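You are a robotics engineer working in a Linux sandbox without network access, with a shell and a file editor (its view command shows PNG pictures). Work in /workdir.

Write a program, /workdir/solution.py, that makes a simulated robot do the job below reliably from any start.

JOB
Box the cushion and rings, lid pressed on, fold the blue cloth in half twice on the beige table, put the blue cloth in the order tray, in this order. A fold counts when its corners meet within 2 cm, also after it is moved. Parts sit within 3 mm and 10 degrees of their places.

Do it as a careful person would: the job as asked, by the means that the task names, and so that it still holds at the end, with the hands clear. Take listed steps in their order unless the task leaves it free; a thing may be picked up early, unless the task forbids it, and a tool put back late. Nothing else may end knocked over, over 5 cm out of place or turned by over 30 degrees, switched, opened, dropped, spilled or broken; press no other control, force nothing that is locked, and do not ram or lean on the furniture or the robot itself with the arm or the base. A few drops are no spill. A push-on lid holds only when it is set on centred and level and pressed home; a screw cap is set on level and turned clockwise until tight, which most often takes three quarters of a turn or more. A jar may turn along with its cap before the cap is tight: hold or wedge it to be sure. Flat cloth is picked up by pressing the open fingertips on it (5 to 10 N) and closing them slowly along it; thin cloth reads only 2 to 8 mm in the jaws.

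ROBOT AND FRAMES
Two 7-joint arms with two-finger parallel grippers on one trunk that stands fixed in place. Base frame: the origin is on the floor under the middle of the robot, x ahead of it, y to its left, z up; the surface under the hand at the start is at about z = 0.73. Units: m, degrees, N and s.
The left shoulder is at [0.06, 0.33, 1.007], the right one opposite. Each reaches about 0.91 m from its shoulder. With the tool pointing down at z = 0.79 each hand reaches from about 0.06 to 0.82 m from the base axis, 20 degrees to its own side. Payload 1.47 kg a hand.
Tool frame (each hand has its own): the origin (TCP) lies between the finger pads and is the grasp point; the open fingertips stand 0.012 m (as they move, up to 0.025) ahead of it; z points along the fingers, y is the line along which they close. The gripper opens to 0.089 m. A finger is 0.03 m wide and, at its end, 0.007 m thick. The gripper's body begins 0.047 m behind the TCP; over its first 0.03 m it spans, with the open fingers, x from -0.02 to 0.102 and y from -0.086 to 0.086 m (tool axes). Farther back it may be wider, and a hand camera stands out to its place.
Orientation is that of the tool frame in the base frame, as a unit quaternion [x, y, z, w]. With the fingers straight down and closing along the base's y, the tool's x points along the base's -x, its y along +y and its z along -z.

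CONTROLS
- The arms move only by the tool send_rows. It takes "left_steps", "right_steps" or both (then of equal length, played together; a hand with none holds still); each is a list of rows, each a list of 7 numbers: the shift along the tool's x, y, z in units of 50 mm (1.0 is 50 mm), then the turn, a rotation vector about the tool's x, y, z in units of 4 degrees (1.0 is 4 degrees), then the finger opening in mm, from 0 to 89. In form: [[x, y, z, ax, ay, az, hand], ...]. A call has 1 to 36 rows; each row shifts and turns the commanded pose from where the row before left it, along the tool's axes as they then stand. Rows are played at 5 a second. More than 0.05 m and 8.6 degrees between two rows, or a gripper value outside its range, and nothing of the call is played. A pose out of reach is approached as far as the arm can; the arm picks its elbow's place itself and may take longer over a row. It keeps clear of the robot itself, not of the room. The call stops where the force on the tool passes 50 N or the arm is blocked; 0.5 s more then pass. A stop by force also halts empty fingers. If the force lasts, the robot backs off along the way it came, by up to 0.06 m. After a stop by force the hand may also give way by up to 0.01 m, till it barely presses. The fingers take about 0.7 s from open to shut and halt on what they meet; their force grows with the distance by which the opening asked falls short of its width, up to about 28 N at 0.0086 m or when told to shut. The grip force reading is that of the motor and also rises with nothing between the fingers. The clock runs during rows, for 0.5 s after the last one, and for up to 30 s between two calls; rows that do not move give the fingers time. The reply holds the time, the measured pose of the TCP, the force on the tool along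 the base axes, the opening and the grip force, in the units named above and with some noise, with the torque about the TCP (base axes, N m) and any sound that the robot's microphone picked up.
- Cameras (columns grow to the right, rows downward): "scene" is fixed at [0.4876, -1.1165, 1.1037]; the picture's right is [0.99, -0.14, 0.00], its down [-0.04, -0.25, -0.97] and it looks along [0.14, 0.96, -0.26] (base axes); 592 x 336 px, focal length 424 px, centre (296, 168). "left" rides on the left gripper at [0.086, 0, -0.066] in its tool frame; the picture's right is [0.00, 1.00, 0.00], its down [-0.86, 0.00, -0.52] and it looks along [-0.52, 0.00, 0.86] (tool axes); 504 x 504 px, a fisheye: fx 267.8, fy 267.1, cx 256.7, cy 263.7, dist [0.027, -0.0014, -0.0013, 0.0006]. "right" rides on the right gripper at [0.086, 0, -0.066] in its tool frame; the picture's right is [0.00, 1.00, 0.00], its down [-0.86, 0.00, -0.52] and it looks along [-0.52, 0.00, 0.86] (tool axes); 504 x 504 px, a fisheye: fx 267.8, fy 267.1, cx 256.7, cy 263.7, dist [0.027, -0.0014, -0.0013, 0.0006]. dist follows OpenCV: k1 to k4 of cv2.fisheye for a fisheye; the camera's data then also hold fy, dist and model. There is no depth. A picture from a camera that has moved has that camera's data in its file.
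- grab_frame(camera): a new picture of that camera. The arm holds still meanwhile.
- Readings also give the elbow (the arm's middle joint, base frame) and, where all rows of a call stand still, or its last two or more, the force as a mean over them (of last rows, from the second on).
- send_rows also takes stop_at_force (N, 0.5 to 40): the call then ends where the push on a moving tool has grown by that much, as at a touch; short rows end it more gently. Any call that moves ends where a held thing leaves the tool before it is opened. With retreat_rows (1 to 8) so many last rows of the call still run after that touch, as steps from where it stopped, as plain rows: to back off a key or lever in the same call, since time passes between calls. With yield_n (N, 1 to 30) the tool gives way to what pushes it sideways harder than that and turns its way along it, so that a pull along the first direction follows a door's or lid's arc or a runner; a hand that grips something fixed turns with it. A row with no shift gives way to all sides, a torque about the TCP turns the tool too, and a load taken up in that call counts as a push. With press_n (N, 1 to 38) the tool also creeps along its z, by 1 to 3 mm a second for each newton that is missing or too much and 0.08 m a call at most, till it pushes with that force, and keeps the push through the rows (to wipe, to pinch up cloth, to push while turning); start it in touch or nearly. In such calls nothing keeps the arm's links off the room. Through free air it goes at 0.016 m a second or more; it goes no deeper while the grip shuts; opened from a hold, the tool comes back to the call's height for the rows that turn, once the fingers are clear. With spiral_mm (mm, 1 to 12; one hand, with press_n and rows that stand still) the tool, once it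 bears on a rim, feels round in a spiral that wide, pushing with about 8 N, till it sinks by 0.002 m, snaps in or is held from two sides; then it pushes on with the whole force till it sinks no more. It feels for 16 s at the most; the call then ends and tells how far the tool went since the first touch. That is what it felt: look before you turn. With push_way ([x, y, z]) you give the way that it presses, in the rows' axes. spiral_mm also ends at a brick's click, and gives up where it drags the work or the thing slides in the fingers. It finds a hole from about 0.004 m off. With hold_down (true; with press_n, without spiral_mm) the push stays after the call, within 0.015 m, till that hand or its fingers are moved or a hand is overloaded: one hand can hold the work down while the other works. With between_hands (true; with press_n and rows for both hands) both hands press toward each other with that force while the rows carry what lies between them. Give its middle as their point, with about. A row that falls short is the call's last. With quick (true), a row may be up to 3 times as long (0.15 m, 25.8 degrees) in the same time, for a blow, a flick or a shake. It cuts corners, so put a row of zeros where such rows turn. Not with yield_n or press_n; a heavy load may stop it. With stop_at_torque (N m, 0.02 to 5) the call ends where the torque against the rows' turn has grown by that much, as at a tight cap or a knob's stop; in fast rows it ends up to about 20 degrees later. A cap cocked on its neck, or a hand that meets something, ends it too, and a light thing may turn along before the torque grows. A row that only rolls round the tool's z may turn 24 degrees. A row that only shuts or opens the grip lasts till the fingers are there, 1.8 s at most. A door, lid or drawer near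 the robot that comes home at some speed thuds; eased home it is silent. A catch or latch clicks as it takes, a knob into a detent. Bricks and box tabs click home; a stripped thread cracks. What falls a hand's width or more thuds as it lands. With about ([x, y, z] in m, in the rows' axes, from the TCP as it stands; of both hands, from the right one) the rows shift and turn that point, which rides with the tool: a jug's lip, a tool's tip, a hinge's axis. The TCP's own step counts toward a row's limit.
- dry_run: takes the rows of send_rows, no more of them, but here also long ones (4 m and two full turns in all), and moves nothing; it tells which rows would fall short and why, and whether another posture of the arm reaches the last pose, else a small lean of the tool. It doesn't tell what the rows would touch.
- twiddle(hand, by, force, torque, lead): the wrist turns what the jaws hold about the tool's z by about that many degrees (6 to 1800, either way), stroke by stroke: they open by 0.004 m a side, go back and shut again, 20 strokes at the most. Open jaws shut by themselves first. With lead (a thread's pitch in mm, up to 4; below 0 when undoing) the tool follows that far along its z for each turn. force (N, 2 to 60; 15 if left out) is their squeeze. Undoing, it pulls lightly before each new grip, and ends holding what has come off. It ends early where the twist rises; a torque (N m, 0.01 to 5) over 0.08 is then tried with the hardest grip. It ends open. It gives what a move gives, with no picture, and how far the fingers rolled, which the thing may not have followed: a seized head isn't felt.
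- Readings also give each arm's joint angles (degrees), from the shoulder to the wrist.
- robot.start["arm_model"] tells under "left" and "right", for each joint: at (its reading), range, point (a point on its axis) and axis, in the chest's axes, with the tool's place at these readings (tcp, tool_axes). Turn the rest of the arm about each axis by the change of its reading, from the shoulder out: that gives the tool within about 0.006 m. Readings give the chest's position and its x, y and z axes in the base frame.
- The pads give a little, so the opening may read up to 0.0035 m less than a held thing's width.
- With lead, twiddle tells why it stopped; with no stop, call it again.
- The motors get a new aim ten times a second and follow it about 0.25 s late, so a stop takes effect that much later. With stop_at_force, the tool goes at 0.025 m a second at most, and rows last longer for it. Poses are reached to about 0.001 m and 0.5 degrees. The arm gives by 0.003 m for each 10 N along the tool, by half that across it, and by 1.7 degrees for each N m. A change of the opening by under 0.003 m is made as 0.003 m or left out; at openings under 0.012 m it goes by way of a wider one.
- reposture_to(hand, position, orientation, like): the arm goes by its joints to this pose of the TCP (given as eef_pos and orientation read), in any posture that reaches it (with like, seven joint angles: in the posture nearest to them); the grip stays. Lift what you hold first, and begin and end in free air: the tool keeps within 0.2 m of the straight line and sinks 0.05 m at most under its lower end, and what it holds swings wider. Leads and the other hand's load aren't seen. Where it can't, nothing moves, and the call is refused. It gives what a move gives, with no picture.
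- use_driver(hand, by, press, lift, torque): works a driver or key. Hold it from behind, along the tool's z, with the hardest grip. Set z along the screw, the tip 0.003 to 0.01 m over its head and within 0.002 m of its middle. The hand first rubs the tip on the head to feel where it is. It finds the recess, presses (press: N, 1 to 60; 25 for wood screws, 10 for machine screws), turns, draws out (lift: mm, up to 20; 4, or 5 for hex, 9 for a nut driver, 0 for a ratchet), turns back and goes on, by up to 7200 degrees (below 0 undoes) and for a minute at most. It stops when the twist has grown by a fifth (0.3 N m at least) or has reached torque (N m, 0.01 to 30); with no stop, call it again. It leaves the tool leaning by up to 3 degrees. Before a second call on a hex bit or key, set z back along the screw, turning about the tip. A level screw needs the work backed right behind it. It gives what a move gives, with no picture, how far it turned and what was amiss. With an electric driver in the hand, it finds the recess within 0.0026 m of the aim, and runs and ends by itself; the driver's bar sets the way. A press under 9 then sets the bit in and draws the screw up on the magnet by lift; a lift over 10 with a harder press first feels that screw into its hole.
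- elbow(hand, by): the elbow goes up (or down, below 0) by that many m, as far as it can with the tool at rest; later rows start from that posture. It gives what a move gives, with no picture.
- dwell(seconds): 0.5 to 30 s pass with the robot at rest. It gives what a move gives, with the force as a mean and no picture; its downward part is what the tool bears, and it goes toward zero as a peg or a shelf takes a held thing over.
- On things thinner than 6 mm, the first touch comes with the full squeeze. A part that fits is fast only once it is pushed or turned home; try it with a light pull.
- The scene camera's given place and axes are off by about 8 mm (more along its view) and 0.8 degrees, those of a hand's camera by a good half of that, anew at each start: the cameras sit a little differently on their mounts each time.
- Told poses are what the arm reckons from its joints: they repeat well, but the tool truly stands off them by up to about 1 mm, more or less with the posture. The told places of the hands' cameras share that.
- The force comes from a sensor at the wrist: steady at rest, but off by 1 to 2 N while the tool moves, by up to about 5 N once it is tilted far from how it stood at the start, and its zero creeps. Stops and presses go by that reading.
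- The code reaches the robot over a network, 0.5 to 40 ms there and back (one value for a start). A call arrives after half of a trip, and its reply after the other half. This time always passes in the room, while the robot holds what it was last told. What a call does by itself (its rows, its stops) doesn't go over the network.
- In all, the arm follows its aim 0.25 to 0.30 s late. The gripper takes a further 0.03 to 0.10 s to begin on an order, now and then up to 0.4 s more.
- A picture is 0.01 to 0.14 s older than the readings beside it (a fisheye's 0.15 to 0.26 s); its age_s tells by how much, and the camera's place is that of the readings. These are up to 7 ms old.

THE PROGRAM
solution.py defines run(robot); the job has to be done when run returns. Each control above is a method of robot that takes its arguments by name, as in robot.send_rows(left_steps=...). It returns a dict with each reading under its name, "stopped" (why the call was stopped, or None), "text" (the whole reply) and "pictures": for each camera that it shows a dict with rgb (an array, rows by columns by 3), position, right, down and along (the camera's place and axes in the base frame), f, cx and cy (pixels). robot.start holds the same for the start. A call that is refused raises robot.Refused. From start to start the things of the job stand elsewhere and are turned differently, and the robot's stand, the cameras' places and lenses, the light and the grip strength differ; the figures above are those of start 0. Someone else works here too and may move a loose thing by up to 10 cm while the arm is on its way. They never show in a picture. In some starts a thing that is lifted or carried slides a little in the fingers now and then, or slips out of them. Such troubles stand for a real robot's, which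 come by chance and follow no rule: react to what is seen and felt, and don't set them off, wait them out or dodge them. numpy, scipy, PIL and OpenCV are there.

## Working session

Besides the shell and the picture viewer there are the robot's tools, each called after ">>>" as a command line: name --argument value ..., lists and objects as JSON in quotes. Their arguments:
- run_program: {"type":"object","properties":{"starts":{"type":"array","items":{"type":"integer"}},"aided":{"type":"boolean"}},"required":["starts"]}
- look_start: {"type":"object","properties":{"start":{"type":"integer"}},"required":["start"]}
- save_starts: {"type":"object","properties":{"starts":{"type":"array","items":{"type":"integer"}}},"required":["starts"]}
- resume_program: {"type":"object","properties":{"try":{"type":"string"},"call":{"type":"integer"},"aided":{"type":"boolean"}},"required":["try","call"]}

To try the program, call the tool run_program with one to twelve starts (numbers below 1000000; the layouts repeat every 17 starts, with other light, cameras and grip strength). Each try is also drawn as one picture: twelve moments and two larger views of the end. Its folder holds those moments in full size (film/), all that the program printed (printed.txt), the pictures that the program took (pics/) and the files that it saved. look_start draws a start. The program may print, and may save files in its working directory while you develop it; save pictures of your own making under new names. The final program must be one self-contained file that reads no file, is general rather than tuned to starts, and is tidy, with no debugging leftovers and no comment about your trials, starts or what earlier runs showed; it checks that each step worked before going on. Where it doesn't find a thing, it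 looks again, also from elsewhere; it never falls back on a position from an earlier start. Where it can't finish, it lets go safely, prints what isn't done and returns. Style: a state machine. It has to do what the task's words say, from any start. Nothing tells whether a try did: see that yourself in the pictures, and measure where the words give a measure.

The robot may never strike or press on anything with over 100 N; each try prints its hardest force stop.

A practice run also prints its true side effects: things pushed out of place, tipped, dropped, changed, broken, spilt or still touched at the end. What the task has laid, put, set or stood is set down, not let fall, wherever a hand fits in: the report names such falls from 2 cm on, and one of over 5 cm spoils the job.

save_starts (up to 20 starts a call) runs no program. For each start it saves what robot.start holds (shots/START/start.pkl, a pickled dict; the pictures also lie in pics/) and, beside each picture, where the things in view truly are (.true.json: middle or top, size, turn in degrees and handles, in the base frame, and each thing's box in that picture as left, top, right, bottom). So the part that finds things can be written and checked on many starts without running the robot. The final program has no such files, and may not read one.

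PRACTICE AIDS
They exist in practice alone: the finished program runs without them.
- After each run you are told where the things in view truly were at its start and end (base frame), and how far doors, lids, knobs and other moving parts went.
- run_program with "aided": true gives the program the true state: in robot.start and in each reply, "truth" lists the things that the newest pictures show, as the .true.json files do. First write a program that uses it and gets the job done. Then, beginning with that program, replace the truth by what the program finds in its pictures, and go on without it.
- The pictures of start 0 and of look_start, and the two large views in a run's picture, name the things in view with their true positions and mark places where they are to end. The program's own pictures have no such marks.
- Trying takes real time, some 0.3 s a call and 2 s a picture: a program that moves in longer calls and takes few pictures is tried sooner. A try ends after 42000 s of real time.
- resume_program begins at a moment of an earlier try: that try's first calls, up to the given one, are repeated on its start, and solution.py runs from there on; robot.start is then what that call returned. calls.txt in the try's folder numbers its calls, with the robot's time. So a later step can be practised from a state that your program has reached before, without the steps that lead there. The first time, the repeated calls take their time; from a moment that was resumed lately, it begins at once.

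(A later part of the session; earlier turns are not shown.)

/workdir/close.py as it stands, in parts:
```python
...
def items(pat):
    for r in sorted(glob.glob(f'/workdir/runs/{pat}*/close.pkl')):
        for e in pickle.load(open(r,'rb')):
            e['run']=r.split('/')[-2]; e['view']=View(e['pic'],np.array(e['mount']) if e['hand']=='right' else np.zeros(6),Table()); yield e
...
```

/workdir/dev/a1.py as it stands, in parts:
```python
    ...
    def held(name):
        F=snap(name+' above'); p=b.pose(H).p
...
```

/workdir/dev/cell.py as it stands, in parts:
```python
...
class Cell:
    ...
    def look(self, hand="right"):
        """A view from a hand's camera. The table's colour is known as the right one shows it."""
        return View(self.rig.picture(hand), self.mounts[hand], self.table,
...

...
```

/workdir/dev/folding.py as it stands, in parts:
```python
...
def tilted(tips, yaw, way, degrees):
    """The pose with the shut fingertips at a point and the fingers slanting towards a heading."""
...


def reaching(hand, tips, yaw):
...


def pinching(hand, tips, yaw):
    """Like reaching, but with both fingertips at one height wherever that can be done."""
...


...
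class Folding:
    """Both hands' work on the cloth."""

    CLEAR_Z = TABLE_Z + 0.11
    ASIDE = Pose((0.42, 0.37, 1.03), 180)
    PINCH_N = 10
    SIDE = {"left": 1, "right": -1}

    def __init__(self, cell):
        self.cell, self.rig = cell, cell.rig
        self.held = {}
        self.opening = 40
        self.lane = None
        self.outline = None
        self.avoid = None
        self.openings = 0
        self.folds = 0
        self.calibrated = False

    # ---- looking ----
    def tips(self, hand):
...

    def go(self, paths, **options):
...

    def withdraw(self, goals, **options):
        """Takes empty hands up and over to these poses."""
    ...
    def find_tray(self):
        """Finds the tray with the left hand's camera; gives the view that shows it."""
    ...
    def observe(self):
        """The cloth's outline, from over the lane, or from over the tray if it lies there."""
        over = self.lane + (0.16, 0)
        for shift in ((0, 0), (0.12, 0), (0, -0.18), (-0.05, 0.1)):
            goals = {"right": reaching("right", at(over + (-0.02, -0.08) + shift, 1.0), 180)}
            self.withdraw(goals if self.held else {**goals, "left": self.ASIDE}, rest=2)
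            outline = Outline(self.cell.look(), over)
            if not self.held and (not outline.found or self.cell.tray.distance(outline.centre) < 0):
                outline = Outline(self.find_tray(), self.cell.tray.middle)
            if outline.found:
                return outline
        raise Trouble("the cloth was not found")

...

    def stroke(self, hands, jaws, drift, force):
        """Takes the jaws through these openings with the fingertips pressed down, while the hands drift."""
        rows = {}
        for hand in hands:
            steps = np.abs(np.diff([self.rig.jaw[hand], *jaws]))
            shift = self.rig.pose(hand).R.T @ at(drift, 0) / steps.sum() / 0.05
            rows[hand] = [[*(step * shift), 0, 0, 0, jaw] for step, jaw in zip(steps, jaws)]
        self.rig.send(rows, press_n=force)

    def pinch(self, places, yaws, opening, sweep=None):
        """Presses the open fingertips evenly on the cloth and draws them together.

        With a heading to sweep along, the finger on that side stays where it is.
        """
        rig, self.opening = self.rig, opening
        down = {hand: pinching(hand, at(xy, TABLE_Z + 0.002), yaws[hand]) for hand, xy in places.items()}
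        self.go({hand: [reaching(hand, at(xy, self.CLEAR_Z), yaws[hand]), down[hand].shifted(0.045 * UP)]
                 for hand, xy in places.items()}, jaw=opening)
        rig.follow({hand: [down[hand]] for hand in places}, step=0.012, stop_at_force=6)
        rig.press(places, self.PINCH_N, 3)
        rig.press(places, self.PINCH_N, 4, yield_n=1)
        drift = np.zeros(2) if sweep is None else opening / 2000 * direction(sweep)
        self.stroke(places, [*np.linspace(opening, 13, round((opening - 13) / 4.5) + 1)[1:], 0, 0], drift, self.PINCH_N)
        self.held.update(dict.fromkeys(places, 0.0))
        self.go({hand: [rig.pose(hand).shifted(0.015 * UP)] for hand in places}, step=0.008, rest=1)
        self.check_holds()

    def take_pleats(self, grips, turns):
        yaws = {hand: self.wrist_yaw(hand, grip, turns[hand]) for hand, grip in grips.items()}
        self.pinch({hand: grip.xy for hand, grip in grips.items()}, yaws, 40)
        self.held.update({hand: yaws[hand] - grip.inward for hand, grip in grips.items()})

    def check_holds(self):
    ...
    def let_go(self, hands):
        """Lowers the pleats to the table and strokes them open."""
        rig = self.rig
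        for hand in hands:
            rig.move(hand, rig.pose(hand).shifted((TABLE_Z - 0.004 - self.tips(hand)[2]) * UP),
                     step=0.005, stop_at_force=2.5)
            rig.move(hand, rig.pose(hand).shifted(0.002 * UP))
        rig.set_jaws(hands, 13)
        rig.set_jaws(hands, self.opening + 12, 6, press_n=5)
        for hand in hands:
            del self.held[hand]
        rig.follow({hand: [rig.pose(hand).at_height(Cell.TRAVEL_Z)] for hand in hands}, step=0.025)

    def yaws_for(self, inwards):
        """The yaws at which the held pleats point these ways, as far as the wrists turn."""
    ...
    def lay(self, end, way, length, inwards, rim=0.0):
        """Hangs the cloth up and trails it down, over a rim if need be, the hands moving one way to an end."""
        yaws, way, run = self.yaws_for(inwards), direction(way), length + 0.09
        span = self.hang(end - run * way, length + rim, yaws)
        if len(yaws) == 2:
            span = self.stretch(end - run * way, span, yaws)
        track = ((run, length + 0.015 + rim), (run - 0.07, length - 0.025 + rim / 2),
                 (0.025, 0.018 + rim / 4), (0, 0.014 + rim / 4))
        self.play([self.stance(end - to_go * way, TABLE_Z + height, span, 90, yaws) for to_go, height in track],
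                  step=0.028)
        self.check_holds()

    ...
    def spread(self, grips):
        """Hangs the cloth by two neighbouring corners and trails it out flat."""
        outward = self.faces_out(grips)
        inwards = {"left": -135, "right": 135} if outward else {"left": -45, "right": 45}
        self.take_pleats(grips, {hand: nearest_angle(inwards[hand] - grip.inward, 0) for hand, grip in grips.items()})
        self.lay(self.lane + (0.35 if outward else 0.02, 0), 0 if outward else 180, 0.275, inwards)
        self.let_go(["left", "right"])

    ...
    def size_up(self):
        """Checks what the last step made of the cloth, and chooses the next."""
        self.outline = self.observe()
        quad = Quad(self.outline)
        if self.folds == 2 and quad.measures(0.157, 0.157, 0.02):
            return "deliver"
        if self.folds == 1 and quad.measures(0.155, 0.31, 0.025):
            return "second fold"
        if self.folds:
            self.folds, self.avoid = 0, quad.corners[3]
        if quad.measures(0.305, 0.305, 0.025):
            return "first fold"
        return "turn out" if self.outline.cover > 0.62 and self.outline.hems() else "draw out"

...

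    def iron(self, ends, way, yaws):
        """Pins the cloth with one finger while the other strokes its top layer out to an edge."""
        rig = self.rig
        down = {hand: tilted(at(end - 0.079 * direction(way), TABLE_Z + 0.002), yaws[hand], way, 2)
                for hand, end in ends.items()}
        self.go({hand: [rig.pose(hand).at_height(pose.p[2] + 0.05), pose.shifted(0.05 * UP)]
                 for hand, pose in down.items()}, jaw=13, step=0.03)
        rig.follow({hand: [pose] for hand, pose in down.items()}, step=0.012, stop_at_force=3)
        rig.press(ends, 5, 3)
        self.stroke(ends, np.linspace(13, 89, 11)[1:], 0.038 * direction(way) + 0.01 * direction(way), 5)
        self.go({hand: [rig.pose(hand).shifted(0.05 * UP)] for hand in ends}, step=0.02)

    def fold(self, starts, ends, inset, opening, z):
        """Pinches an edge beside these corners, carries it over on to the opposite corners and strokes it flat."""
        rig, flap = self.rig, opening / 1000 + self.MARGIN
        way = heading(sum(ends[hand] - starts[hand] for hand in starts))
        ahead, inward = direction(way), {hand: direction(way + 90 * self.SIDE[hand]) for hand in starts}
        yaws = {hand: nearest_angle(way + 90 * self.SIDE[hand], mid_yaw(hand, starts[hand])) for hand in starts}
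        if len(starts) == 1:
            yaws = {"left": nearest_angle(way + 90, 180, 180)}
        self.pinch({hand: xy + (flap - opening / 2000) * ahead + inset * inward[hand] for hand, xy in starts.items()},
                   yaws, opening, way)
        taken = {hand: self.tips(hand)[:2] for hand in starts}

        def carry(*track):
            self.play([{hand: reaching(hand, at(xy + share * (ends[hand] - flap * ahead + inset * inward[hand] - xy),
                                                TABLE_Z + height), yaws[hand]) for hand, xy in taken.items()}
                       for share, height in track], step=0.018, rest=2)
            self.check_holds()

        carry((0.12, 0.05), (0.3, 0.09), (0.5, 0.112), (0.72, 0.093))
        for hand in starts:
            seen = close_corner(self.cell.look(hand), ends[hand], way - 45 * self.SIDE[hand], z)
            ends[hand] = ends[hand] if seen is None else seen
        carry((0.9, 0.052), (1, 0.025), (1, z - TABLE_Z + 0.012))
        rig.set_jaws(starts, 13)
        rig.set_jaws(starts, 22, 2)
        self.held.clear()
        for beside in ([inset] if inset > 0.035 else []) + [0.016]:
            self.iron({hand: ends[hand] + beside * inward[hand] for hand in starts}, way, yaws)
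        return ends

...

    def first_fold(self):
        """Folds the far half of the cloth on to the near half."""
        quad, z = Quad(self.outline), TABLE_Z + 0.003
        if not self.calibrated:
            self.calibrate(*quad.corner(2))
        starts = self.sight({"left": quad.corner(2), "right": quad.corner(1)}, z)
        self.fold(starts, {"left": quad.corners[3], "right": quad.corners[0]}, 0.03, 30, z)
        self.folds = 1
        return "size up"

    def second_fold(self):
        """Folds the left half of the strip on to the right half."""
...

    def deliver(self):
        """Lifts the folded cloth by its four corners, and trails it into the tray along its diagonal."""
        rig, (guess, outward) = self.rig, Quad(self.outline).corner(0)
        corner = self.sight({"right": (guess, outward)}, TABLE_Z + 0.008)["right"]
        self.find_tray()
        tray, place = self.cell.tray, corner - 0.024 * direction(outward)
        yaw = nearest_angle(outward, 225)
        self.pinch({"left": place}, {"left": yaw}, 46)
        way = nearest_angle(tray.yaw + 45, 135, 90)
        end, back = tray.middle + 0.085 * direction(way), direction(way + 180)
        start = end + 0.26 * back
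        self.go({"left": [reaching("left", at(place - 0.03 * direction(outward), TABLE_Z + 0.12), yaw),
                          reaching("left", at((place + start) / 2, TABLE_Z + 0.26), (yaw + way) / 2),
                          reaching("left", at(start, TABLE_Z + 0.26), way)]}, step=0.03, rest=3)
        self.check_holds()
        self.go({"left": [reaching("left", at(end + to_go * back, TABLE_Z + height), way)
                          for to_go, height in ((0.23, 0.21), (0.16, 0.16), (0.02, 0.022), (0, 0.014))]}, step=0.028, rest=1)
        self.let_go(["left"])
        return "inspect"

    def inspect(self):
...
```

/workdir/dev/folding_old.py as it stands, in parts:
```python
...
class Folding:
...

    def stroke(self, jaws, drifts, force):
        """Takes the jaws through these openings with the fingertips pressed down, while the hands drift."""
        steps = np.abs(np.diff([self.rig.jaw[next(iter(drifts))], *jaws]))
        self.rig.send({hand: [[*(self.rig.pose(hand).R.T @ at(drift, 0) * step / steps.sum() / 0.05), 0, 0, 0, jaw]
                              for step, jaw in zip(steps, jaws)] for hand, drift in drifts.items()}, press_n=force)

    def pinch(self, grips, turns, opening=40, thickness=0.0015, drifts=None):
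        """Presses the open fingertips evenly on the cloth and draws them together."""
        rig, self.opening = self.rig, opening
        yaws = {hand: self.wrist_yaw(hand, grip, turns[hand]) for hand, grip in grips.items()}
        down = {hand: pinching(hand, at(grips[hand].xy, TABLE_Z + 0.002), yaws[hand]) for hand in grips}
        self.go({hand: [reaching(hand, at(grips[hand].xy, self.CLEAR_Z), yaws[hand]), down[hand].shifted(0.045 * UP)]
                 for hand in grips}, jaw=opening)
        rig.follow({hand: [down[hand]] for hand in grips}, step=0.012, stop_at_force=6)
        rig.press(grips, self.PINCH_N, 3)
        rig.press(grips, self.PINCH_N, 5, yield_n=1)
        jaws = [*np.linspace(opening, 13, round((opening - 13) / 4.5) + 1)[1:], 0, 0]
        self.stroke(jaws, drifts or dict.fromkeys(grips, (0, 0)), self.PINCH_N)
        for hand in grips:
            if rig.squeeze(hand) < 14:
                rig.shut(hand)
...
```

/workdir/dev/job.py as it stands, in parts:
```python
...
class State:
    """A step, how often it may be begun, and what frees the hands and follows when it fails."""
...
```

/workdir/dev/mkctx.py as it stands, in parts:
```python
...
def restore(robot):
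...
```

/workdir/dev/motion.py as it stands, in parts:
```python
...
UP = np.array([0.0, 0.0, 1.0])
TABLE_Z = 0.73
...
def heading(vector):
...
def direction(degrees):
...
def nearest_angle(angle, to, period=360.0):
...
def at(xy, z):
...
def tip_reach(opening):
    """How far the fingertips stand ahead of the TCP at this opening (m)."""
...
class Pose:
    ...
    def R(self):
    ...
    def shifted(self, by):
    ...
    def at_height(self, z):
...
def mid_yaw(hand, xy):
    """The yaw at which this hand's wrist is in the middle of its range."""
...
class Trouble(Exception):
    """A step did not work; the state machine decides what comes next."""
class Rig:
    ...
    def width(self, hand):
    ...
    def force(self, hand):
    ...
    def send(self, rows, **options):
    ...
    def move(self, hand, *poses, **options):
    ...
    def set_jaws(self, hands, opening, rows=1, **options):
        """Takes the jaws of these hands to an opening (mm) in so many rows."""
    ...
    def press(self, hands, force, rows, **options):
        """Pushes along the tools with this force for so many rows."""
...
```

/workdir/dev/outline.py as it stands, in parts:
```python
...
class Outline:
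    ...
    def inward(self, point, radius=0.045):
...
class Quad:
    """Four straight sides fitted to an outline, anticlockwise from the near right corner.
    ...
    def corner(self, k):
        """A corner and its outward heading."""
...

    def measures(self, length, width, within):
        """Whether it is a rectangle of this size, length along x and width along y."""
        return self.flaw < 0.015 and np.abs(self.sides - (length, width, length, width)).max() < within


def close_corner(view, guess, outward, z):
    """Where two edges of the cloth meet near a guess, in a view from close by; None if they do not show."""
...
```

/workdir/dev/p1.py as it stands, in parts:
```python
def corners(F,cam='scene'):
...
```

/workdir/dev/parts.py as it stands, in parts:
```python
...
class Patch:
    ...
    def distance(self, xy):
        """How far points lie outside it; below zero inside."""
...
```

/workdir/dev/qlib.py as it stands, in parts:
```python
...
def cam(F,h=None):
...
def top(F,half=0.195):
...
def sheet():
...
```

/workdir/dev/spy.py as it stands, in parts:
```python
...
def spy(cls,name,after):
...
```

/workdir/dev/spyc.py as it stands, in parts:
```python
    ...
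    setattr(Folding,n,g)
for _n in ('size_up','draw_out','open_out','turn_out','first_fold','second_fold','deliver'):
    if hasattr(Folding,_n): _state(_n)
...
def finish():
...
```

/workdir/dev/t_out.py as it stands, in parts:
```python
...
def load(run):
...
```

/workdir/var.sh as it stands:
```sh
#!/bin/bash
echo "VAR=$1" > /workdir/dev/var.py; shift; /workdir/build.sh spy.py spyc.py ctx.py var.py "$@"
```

View /workdir/v/a.png

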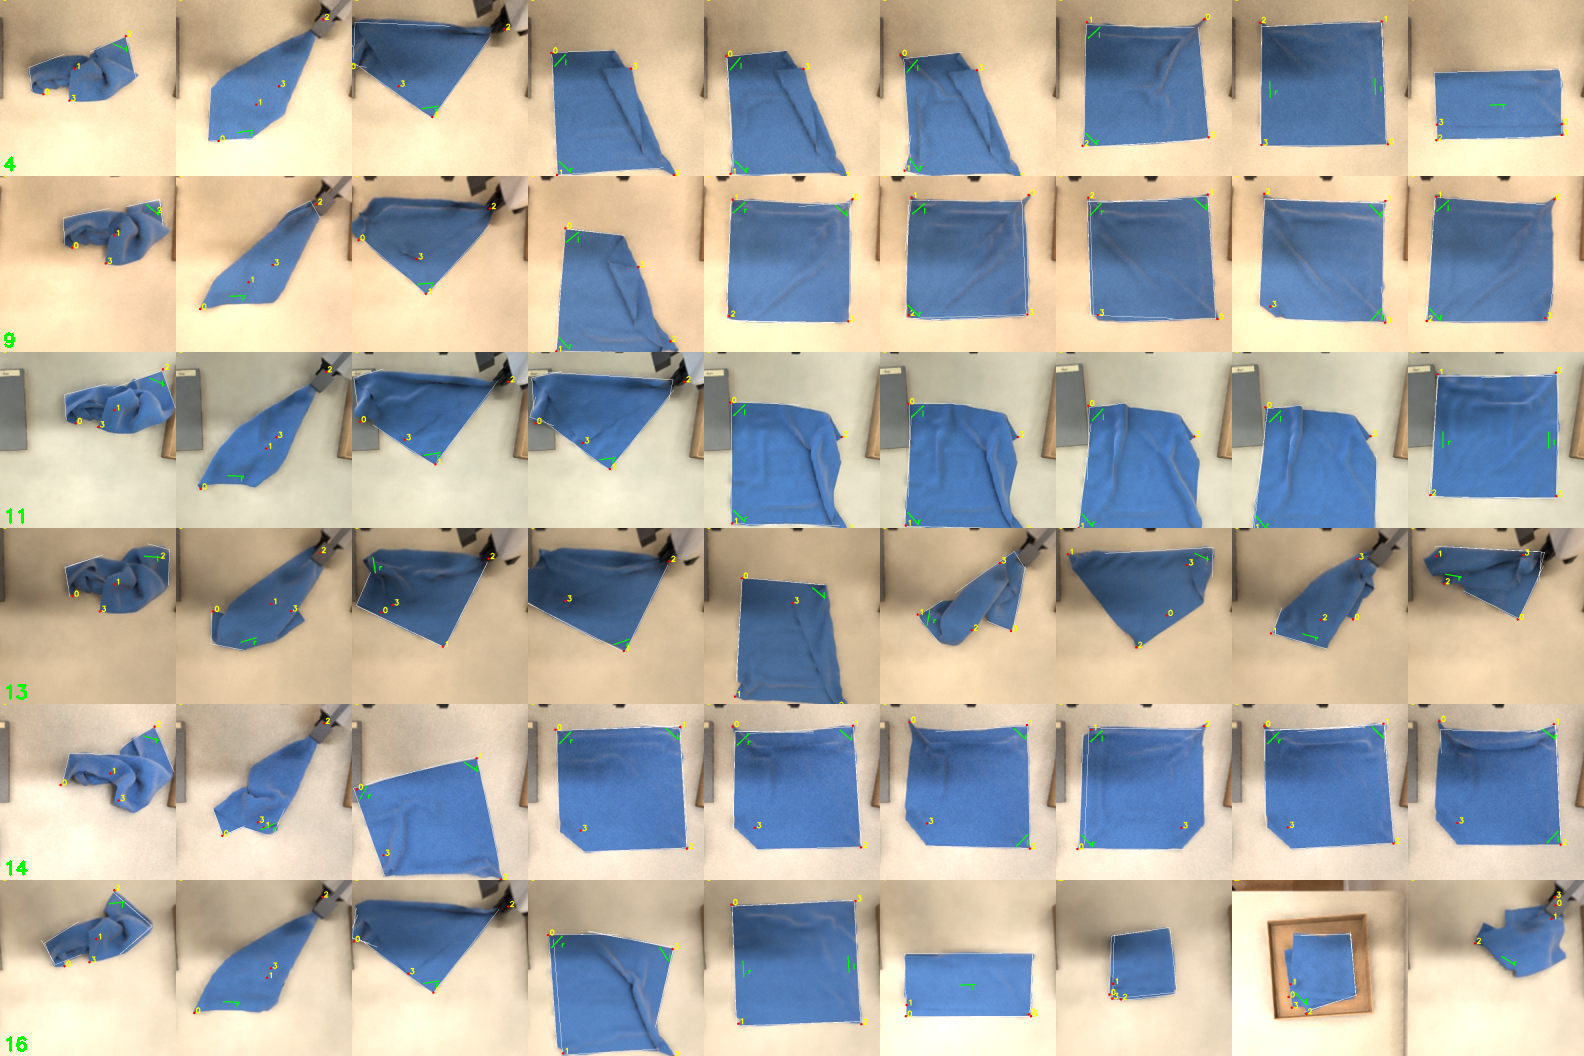

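```bash
cd /workdir && python3 - <<'EOF'
s=open('dev/folding.py').read()
def rep(a,b):
    global s
    assert a in s,a; s=s.replace(a,b,1)
def cut(a,b,new):
    global s
    i=s.index(a); j=s.index(b,i); s=s[:i]+new+s[j:]
cut('    def stroke(self','    def pinch(self','''    def stroke(self, jaws, drifts, force):
        """Takes the jaws through these openings with the fingertips pressed down, while the hands drift."""
        rows = {}
        for hand, drift in drifts.items():
            openings = np.array([self.rig.jaw[hand], *jaws])
            shares = np.abs(np.diff(openings)) / np.ptp(openings)
            sinks = -np.diff([tip_reach(opening / 1000) for opening in openings])
            shift = self.rig.pose(hand).R.T @ at(drift, 0)
            rows[hand] = [[*(share * shift + sink * UP) / 0.05, 0, 0, 0, jaw]
                          for share, sink, jaw in zip(shares, sinks, jaws)]
        self.rig.send(rows, press_n=force)

    def touch(self, poses, force):
        """Lowers the fingertips to these poses, or till they touch, and presses."""
        for hand, pose in poses.items():
            sink = tip_reach(0) - tip_reach(self.rig.jaw[hand] / 1000)
            self.rig.move(hand, pose.shifted(-sink * UP), step=0.012, stop_at_force=0.6 * force)
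        self.rig.press(poses, force, 3)

''')
cut('    def pinch(self','    def take_pleats','''    def pinch(self, places, yaws, opening, force=10, sweep=None):
        """Presses the open fingertips evenly on the cloth and draws them together.

        With a heading to sweep along, the finger on that side stays where it is.
        """
        rig, self.opening = self.rig, opening
        down = {hand: pinching(hand, at(xy, TABLE_Z + 0.001), yaws[hand]) for hand, xy in places.items()}
        self.go({hand: [reaching(hand, at(xy, self.CLEAR_Z), yaws[hand]), down[hand].shifted(0.04 * UP)]
                 for hand, xy in places.items()}, jaw=opening)
        self.touch(down, force)
        rig.press(places, force, 4, yield_n=1)
        drift = np.zeros(2) if sweep is None else opening / 2000 * direction(sweep)
        self.stroke([*np.linspace(opening, 13, round((opening - 13) / 4.5) + 1)[1:], 0, 0],
                    dict.fromkeys(places, drift), force)
        self.held.update(dict.fromkeys(places, 0.0))
        self.go({hand: [rig.pose(hand).shifted(0.015 * UP)] for hand in places}, step=0.008, rest=1)
        self.check_holds()

''')
rep('    PINCH_N = 10\n','')
rep('''        rig.set_jaws(hands, self.opening + 12, 6, press_n=5)
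''','''        self.stroke(np.linspace(13, min(self.opening + 12, 70), 8)[1:], dict.fromkeys(hands, (0, 0)), 5)
''')
cut('    def iron(self','    def fold(self','''    def square_yaws(self, ways, places):
        """Yaws at which the jaws close along these headings, with the cameras clear of each other."""
        return {hand: nearest_angle(way + 90, 180 + 45 * self.SIDE[hand] if len(ways) == 2
                                    else mid_yaw(hand, places[hand]), 180) for hand, way in ways.items()}

    def iron(self, ends, ways, length=0.079):
        """Pins the cloth with one finger while the other strokes its top layer out to an edge."""
        rig, yaws = self.rig, self.square_yaws(ways, ends)
        down = {hand: tilted(at(end - length * direction(ways[hand]), TABLE_Z + 0.001), yaws[hand], ways[hand], 2)
                for hand, end in ends.items()}
        self.go({hand: [rig.pose(hand).at_height(pose.p[2] + 0.05), pose.shifted(0.05 * UP)]
                 for hand, pose in down.items()}, jaw=13, step=0.03)
        self.touch(down, 5)
        self.stroke(np.linspace(13, 1000 * length + 10, 11)[1:],
                    {hand: (length / 2 + 0.005) * direction(way) for hand, way in ways.items()}, 5)
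        self.go({hand: [rig.pose(hand).shifted(0.05 * UP)] for hand in ends}, step=0.02)

    def drop(self):
        """Opens the jaws a little, for pleats that are held just over the table."""
        self.rig.set_jaws(self.held, 13)
        self.rig.set_jaws(self.held, 22, 2)
        self.held.clear()

''')
cut('        yaws = {hand: nearest_angle(way + 90 * self.SIDE','        taken =','''        ways = dict.fromkeys(starts, way)
        yaws = self.square_yaws(ways, starts)
        self.pinch({hand: xy + (flap - opening / 2000) * ahead + inset * inward[hand] for hand, xy in starts.items()},
                   yaws, opening, sweep=way)
''')
cut('        for hand in starts:\n            seen','    MARGIN','''        outward = {hand: way - 45 * self.SIDE[hand] for hand in starts}
        if len(starts) == 2:
            for hand in starts:
                seen = close_corner(self.cell.look(hand), ends[hand], outward[hand], z)
                ends[hand] = ends[hand] if seen is None else seen
        carry((0.9, 0.052), (1, 0.025), (1, z - TABLE_Z + 0.012))
        self.drop()
        self.iron({hand: ends[hand] + inset * inward[hand] for hand in starts}, ways)
        self.iron(ends, outward, 0.06)

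''')
rep('''    def first_fold(self):''','''    def smooth(self):
        """Strokes all four corners out."""
        quad, self.smoothed = Quad(self.outline), True
        for pair in ({"left": quad.corner(2), "right": quad.corner(1)}, {"left": quad.corner(3), "right": quad.corner(0)}):
            self.withdraw({hand: reaching(hand, at(xy - 0.04 * direction(outward), self.CLEAR_Z), 180 + 45 * self.SIDE[hand])
                           for hand, (xy, outward) in pair.items()}, jaw=13)
            self.iron({hand: xy for hand, (xy, _) in pair.items()}, {hand: outward for hand, (_, outward) in pair.items()})
        return "size up"

    def turn_over(self):
        """Turns the cloth over by its far edge, so that what is tucked under comes to lie on top."""
        quad = Quad(self.outline)
        way = heading(quad.middles[3] - quad.middles[1])
        places = {hand: quad.corners[k] + 0.028 * direction(way) + 0.05 * direction(way + 90 * self.SIDE[hand])
                  for hand, k in (("left", 2), ("right", 1))}
        ways = dict.fromkeys(places, way)
        self.pinch(places, self.square_yaws(ways, places), 36, sweep=way)
        self.lay(self.lane + (0.045, 0), 180, 0.26, {"left": 270, "right": 90})
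        ends = {hand: self.tips(hand)[:2] - (0.04, 0) for hand in places}
        self.drop()
        self.iron(ends, dict.fromkeys(places, 180))
        return "size up"

    def first_fold(self):''')
rep('''        return "turn out" if self''','''        if self.outline.cover > 0.85 and quad.measures(0.305, 0.305, 0.04, 0.06):
            return "turn over" if self.smoothed else "smooth"
        return "turn out" if self''')
rep("        self.calibrated = False\n","        self.calibrated = self.smoothed = False\n")
rep('''        yaws, way, run = self.yaws_for(inwards), direction(way), length + 0.09
''','''        yaws, way, run = self.yaws_for(inwards), direction(way), length + 0.09
        self.smoothed = False
''')
rep("(0.35 if outward else 0.02, 0)","(0.31 if outward else 0.02, 0)")
cut('        self.find_tray()\n        tray, place','        way = nearest_angle(tray.yaw + 45','''        if self.cell.board.distance(corner + 0.039 * direction(outward + 135)) < 0.03:
            self.slide(self.outline.centre, (0, 0.04))
            return "size up"
        self.find_tray()
        tray, place = self.cell.tray, corner - 0.027 * direction(outward)
        yaw = nearest_angle(outward, 225)
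        self.pinch({"left": place}, {"left": yaw}, 89, 4)
        if rig.width("left") < 0.004:
            raise Trouble("the fingers have not caught all layers")
''')
rep('''    def deliver(self):''','''    def slide(self, xy, by):
        """Presses on the folded cloth and shifts it over the table."""
        down = pinching("right", at(xy, TABLE_Z + 0.001), 180)
        self.withdraw({"right": down.shifted(0.05 * UP)}, jaw=70)
        self.touch({"right": down}, 4)
        self.rig.move("right", self.rig.pose("right").shifted(at(by, 0)), step=0.008, press_n=4)

    def deliver(self):''')
open('dev/folding.py','w').write(s)
s=open('dev/outline.py').read()
rep('def measures(self, length, width, within):','def measures(self, length, width, within, flaw=0.015):'); rep('self.flaw < 0.015','self.flaw < flaw'); open('dev/outline.py','w').write(s)
s=open('dev/job.py').read()
rep('''            "first fold"''','''            "smooth": State(folding.smooth, 14, folding.free_hands, "size up"),
            "turn over": State(folding.turn_over, 8, folding.free_hands, "size up"),
            "first fold"'''); open('dev/job.py','w').write(s)
EOF
sed -i "s/'turn_out','first_fold'/'turn_out','smooth','turn_over','first_fold'/" dev/spyc.py
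cat > dev/q8.py <<'EOF'
spy(Folding,'stroke',lambda s,rig,r,j,d,f:f"{f}N -> "+' '.join(f'{rig.force(h)[2]:.1f}' for h in d) if abs(j[0]-j[-1])>50 else None)
def run(robot):
    job=restore(robot); F=job.folding; rig=F.rig
    try:
        F.outline=F.observe(); F.turn_over(); F.outline=F.observe(); top(F); F.smooth()
        F.outline=F.observe(); top(F); F.first_fold()
        F.outline=F.observe(); top(F); F.second_fold()
        F.outline=F.observe(); top(F,0.12)
        if F.deliver()=='size up': F.outline=F.observe(); F.deliver()
        cam(F,'left')
        try: F.inspect()
        finally: top(F,0.15)
    except Trouble as e: print('TROUBLE',e)
    finally: sheet(); finish()
EOF
./var.sh 0 qlib.py q8.py
```

```text
(no output)
```

>>> resume_program --try "029_start3" --call 190 --aided true

```text
start 3: the program ran to its end; ended at 535 s after 132 calls; force stops 0; side effects: none; picture: runs/050_start3/film.png
truly, at the start (base frame, m): ring box middle [0.292, -0.216, 0.747], turned 126.0 degrees; ring cushion middle [0.439, -0.122, 0.751], turned -162.0 degrees; copper ring middle [0.392, -0.191, 0.75], turned 118.0 degrees; copper ring middle [0.266, -0.353, 0.741], turned -18.0 degrees; copper ring middle [0.324, -0.357, 0.741], turned 132.0 degrees; ring box lid middle [0.292, -0.05, 0.754], turned -125.0 degrees; blue cloth middle [0.431, 0.129, 0.746], its own corners [[0.494, 0.043, 0.731], [0.43, 0.132, 0.731], [0.338, 0.237, 0.731], [0.498, 0.132, 0.731]], 28% lying open; beige table top [0.596, 0.152, 0.73], turned 90.0 degrees; order tray top [0.382, 0.446, 0.734], turned -100.0 degrees; grey work board middle [0.377, -0.156, 0.737], turned -75.0 degrees
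truly, at the end (base frame, m): ring box middle [0.619, -0.266, 0.738], turned 180.0 degrees; ring box lid middle [0.619, -0.266, 0.762], turned 180.0 degrees; blue cloth middle [0.363, 0.044, 0.737], its own corners [[0.303, -0.054, 0.731], [0.269, 0.144, 0.732], [0.297, -0.072, 0.745], [0.291, -0.049, 0.736]], 32% lying open; beige table top [0.596, 0.152, 0.73], turned 90.0 degrees; order tray top [0.382, 0.446, 0.734], turned -100.0 degrees; grey work board middle [0.374, -0.168, 0.737], turned -73.0 degrees; order tray middle [0.382, 0.446, 0.744], turned -100.0 degrees
```

```bash
cd /workdir && tail -n +3 runs/050_start3/log.txt | cut -c1-200
```

```text
 317.2 observe top1 cover 1.05 true [307, 305, 306, 304] quad [297, 304, 313, 309] flaw 7
 333.3 pinch l 1.9mm 24N r 1.9mm 25N
 355.9 stroke 5N -> 3.2 3.0
 362.7 observe top2 cover 1.07 true [311, 304, 307, 304] quad [309, 305, 311, 311] flaw 7
 379.2 stroke 5N -> 5.9 4.9
 396.8 stroke 5N -> 5.1 2.3
 402.4 observe top3 cover 1.09 true [314, 316, 307, 307] quad [315, 306, 311, 318] flaw 5
left mount [ 0.7 -2.8 -1.5] [ 0.31 -0.29 -0.17]
 417.2 sight left 1,0
 417.2 sight right 1,1
 431.0 pinch l 1.9mm 25N r 1.9mm 25N
 435.0 sight left 3,1
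 435.0 sight right -3,3
 437.6   first_ landed   44,8,5 37,2,13 slid 12,-3 6,-4
 451.8 stroke 5N -> 3.6 3.1
 452.9   first_ ironed   -9,17,8 -1,4,9 slid 5,1 -2,-5
 464.3 stroke 5N -> 4.3 5.3
 465.5   first_ ironed   -12,9,6 -5,-8,9 slid -15,-15 -12,-18
 469.6 observe top4 cover 0.52 true [16, 313, 13, 296] quad [156, 307, 146, 312] flaw 10
 476.5 sight left -4,-1 1,7
 476.5 sight right -5,0 7,-9
 496.2   second pinched  -11,10,6 16,298,22 8,307,4 slid 0,2
 496.2 pinch l 2.4mm 25N
 502.3   second landed   -12,9,5 17,59,37 -38,196,0 slid 0,2
 512.5 stroke 5N -> 2.1
 513.6   second ironed   -13,7,3 4,-14,24 -41,192,1 slid 4,-5 XY 211 3D 212
 522.0 stroke 5N -> 4.5
 523.2   second ironed   -12,5,5 -6,-18,14 -34,198,1 slid -3,-8 XY 218 3D 218
 527.5 observe top5 cover 0.36 true [14, 201, 218, 25] quad [150, 142, 197, 270] flaw 22
 535.1 sight right none
TROUBLE a corner of the cloth does not show clearly
END 513
```

View /workdir/runs/050_start3/sheet.png

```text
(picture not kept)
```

```bash
cd /workdir; python3 - <<'EOF'
import pickle,numpy as np,glob
P=pickle.load(open('runs/050_start3/spy.pkl','rb'))
for p in (P[0],P[2]): print([t for t in p[3] if t['name']=='blue cloth'])
import re
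L=[]
for f in glob.glob('runs/039*/log.txt'):
    for m in re.finditer(r'cover (1\.\d+) true \[(.*?)\]',open(f).read()): L.append([int(x) for x in m.group(2).split()])
L=np.array(L); print(len(L),np.percentile(L,[10,50,75,90,100]))
EOF
grep -n "" runs/050_start3/calls.txt | awk '$2>465 && $2<480' | tr '\n' ';'
```

```text
[{'name': 'blue cloth', 'centre': [0.437, 0.14, 0.732], 'corners': [[0.281, -0.005, 0.734], [0.588, -0.018, 0.735], [0.596, 0.287, 0.735], [0.29, 0.299, 0.741]], 'top_z': 0.743, 'own_corners': [[0.588, -0.018, 0.735], [0.596, 0.287, 0.735], [0.29, 0.299, 0.741], [0.281, -0.005, 0.734]], 'lies_open': 0.94}]
[{'name': 'blue cloth', 'centre': [0.476, 0.131, 0.732], 'corners': [[0.32, 0.285, 0.739], [0.321, -0.031, 0.733], [0.635, -0.016, 0.731], [0.627, 0.291, 0.731]], 'top_z': 0.742, 'own_corners': [[0.321, -0.031, 0.733], [0.32, 0.285, 0.739], [0.627, 0.291, 0.731], [0.635, -0.016, 0.731]], 'lies_open': 0.98}]
21 [293.3 302.  307.  311.  316. ]
281:281 465.5 s send_rows;282:282 465.5 s grab_frame;283:283 466.4 s send_rows;284:284 467.4 s send_rows;285:285 469.6 s send_rows;286:286 469.6 s grab_frame;287:287 476.5 s send_rows;288:288 476.5 s grab_frame;289:289 476.5 s grab_frame;290:290 477.3 s send_rows;
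```

```bash
cd /workdir && ls && ls dev && wc -l dev/*.py && cat build.sh var.sh sumlog.sh
```

```text
__pycache__
build.sh
close.py
dev
mont.py
pics
rec.py
runs
shots
solution.py
start0
sumlog.sh
tops.py
v
var.sh
a1.py
a2.py
a3.py
a4.py
a5.py
a6.py
base0.py
boxing.py
c1.py
c2.py
c3.py
camera.py
cell.py
clothvis.py
ctx.py
dbg.py
e1.py
e2.py
e3.py
e4.py
e5.py
e6.py
e7.py
e7lib.py
e8.py
folding.py
folding_old.py
full.py
job.py
mkctx.py
motion.py
old_folding_029.txt
outline.py
p1.py
p2.py
p3.py
p4.py
p5.py
p6.py
p7.py
parts.py
q1.py
q2.py
q3.py
q4.py
q5.py
q6.py
q7.py
q8.py
qlib.py
r1.py
spy.py
spyc.py
t_all.py
t_bias.py
t_board.py
t_c13.py
t_c2.py
t_cal.py
t_col.py
t_fit.py
t_hull.py
t_j.py
t_lay.py
t_out.py
t_pin.py
t_quad.py
t_r13.py
t_spot.py
t_tray.py
var.py
    65 dev/a1.py
    18 dev/a2.py
    14 dev/a3.py
    16 dev/a4.py
    15 dev/a5.py
    15 dev/a6.py
   114 dev/base0.py
   439 dev/boxing.py
    21 dev/c1.py
     4 dev/c2.py
    29 dev/c3.py
   146 dev/camera.py
    40 dev/cell.py
   101 dev/clothvis.py
    10 dev/ctx.py
    37 dev/dbg.py
    24 dev/e1.py
    20 dev/e2.py
    30 dev/e3.py
    23 dev/e4.py
    21 dev/e5.py
    43 dev/e6.py
   106 dev/e7.py
   100 dev/e7lib.py
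    16 dev/e8.py
   511 dev/folding.py
   409 dev/folding_old.py
    19 dev/full.py
    62 dev/job.py
    20 dev/mkctx.py
   235 dev/motion.py
   154 dev/outline.py
    34 dev/p1.py
     8 dev/p2.py
    27 dev/p3.py
    15 dev/p4.py
    24 dev/p5.py
    28 dev/p6.py
    31 dev/p7.py
   290 dev/parts.py
    37 dev/q1.py
    54 dev/q2.py
    54 dev/q3.py
    41 dev/q4.py
    38 dev/q5.py
    17 dev/q6.py
    21 dev/q7.py
    14 dev/q8.py
    10 dev/qlib.py
    14 dev/r1.py
    38 dev/spy.py
   102 dev/spyc.py
    15 dev/t_all.py
    12 dev/t_bias.py
    10 dev/t_board.py
     7 dev/t_c13.py
    12 dev/t_c2.py
    18 dev/t_cal.py
    23 dev/t_col.py
    41 dev/t_fit.py
    13 dev/t_hull.py
     8 dev/t_j.py
    24 dev/t_lay.py
    20 dev/t_out.py
    13 dev/t_pin.py
    10 dev/t_quad.py
    11 dev/t_r13.py
    13 dev/t_spot.py
     7 dev/t_tray.py
     1 dev/var.py
  4032 total
#!/bin/bash
cd /workdir/dev; cat motion.py camera.py parts.py outline.py cell.py boxing.py folding.py job.py "$@" > ../solution.py; python3 -m py_compile ../solution.py
#!/bin/bash
echo "VAR=$1" > /workdir/dev/var.py; shift; /workdir/build.sh spy.py spyc.py ctx.py var.py "$@"
#!/bin/bash
# usage: sumlog.sh NNN
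for d in /workdir/runs/$1_start*; do echo "== $(basename $d) $(grep END $d/log.txt | cut -c1-14)"; grep -E "TROUBLE|send|Error" $d/log.txt | grep -v "snap'" | cut -c1-${2:-140} | uniq -c | head -${3:-6}; done
```

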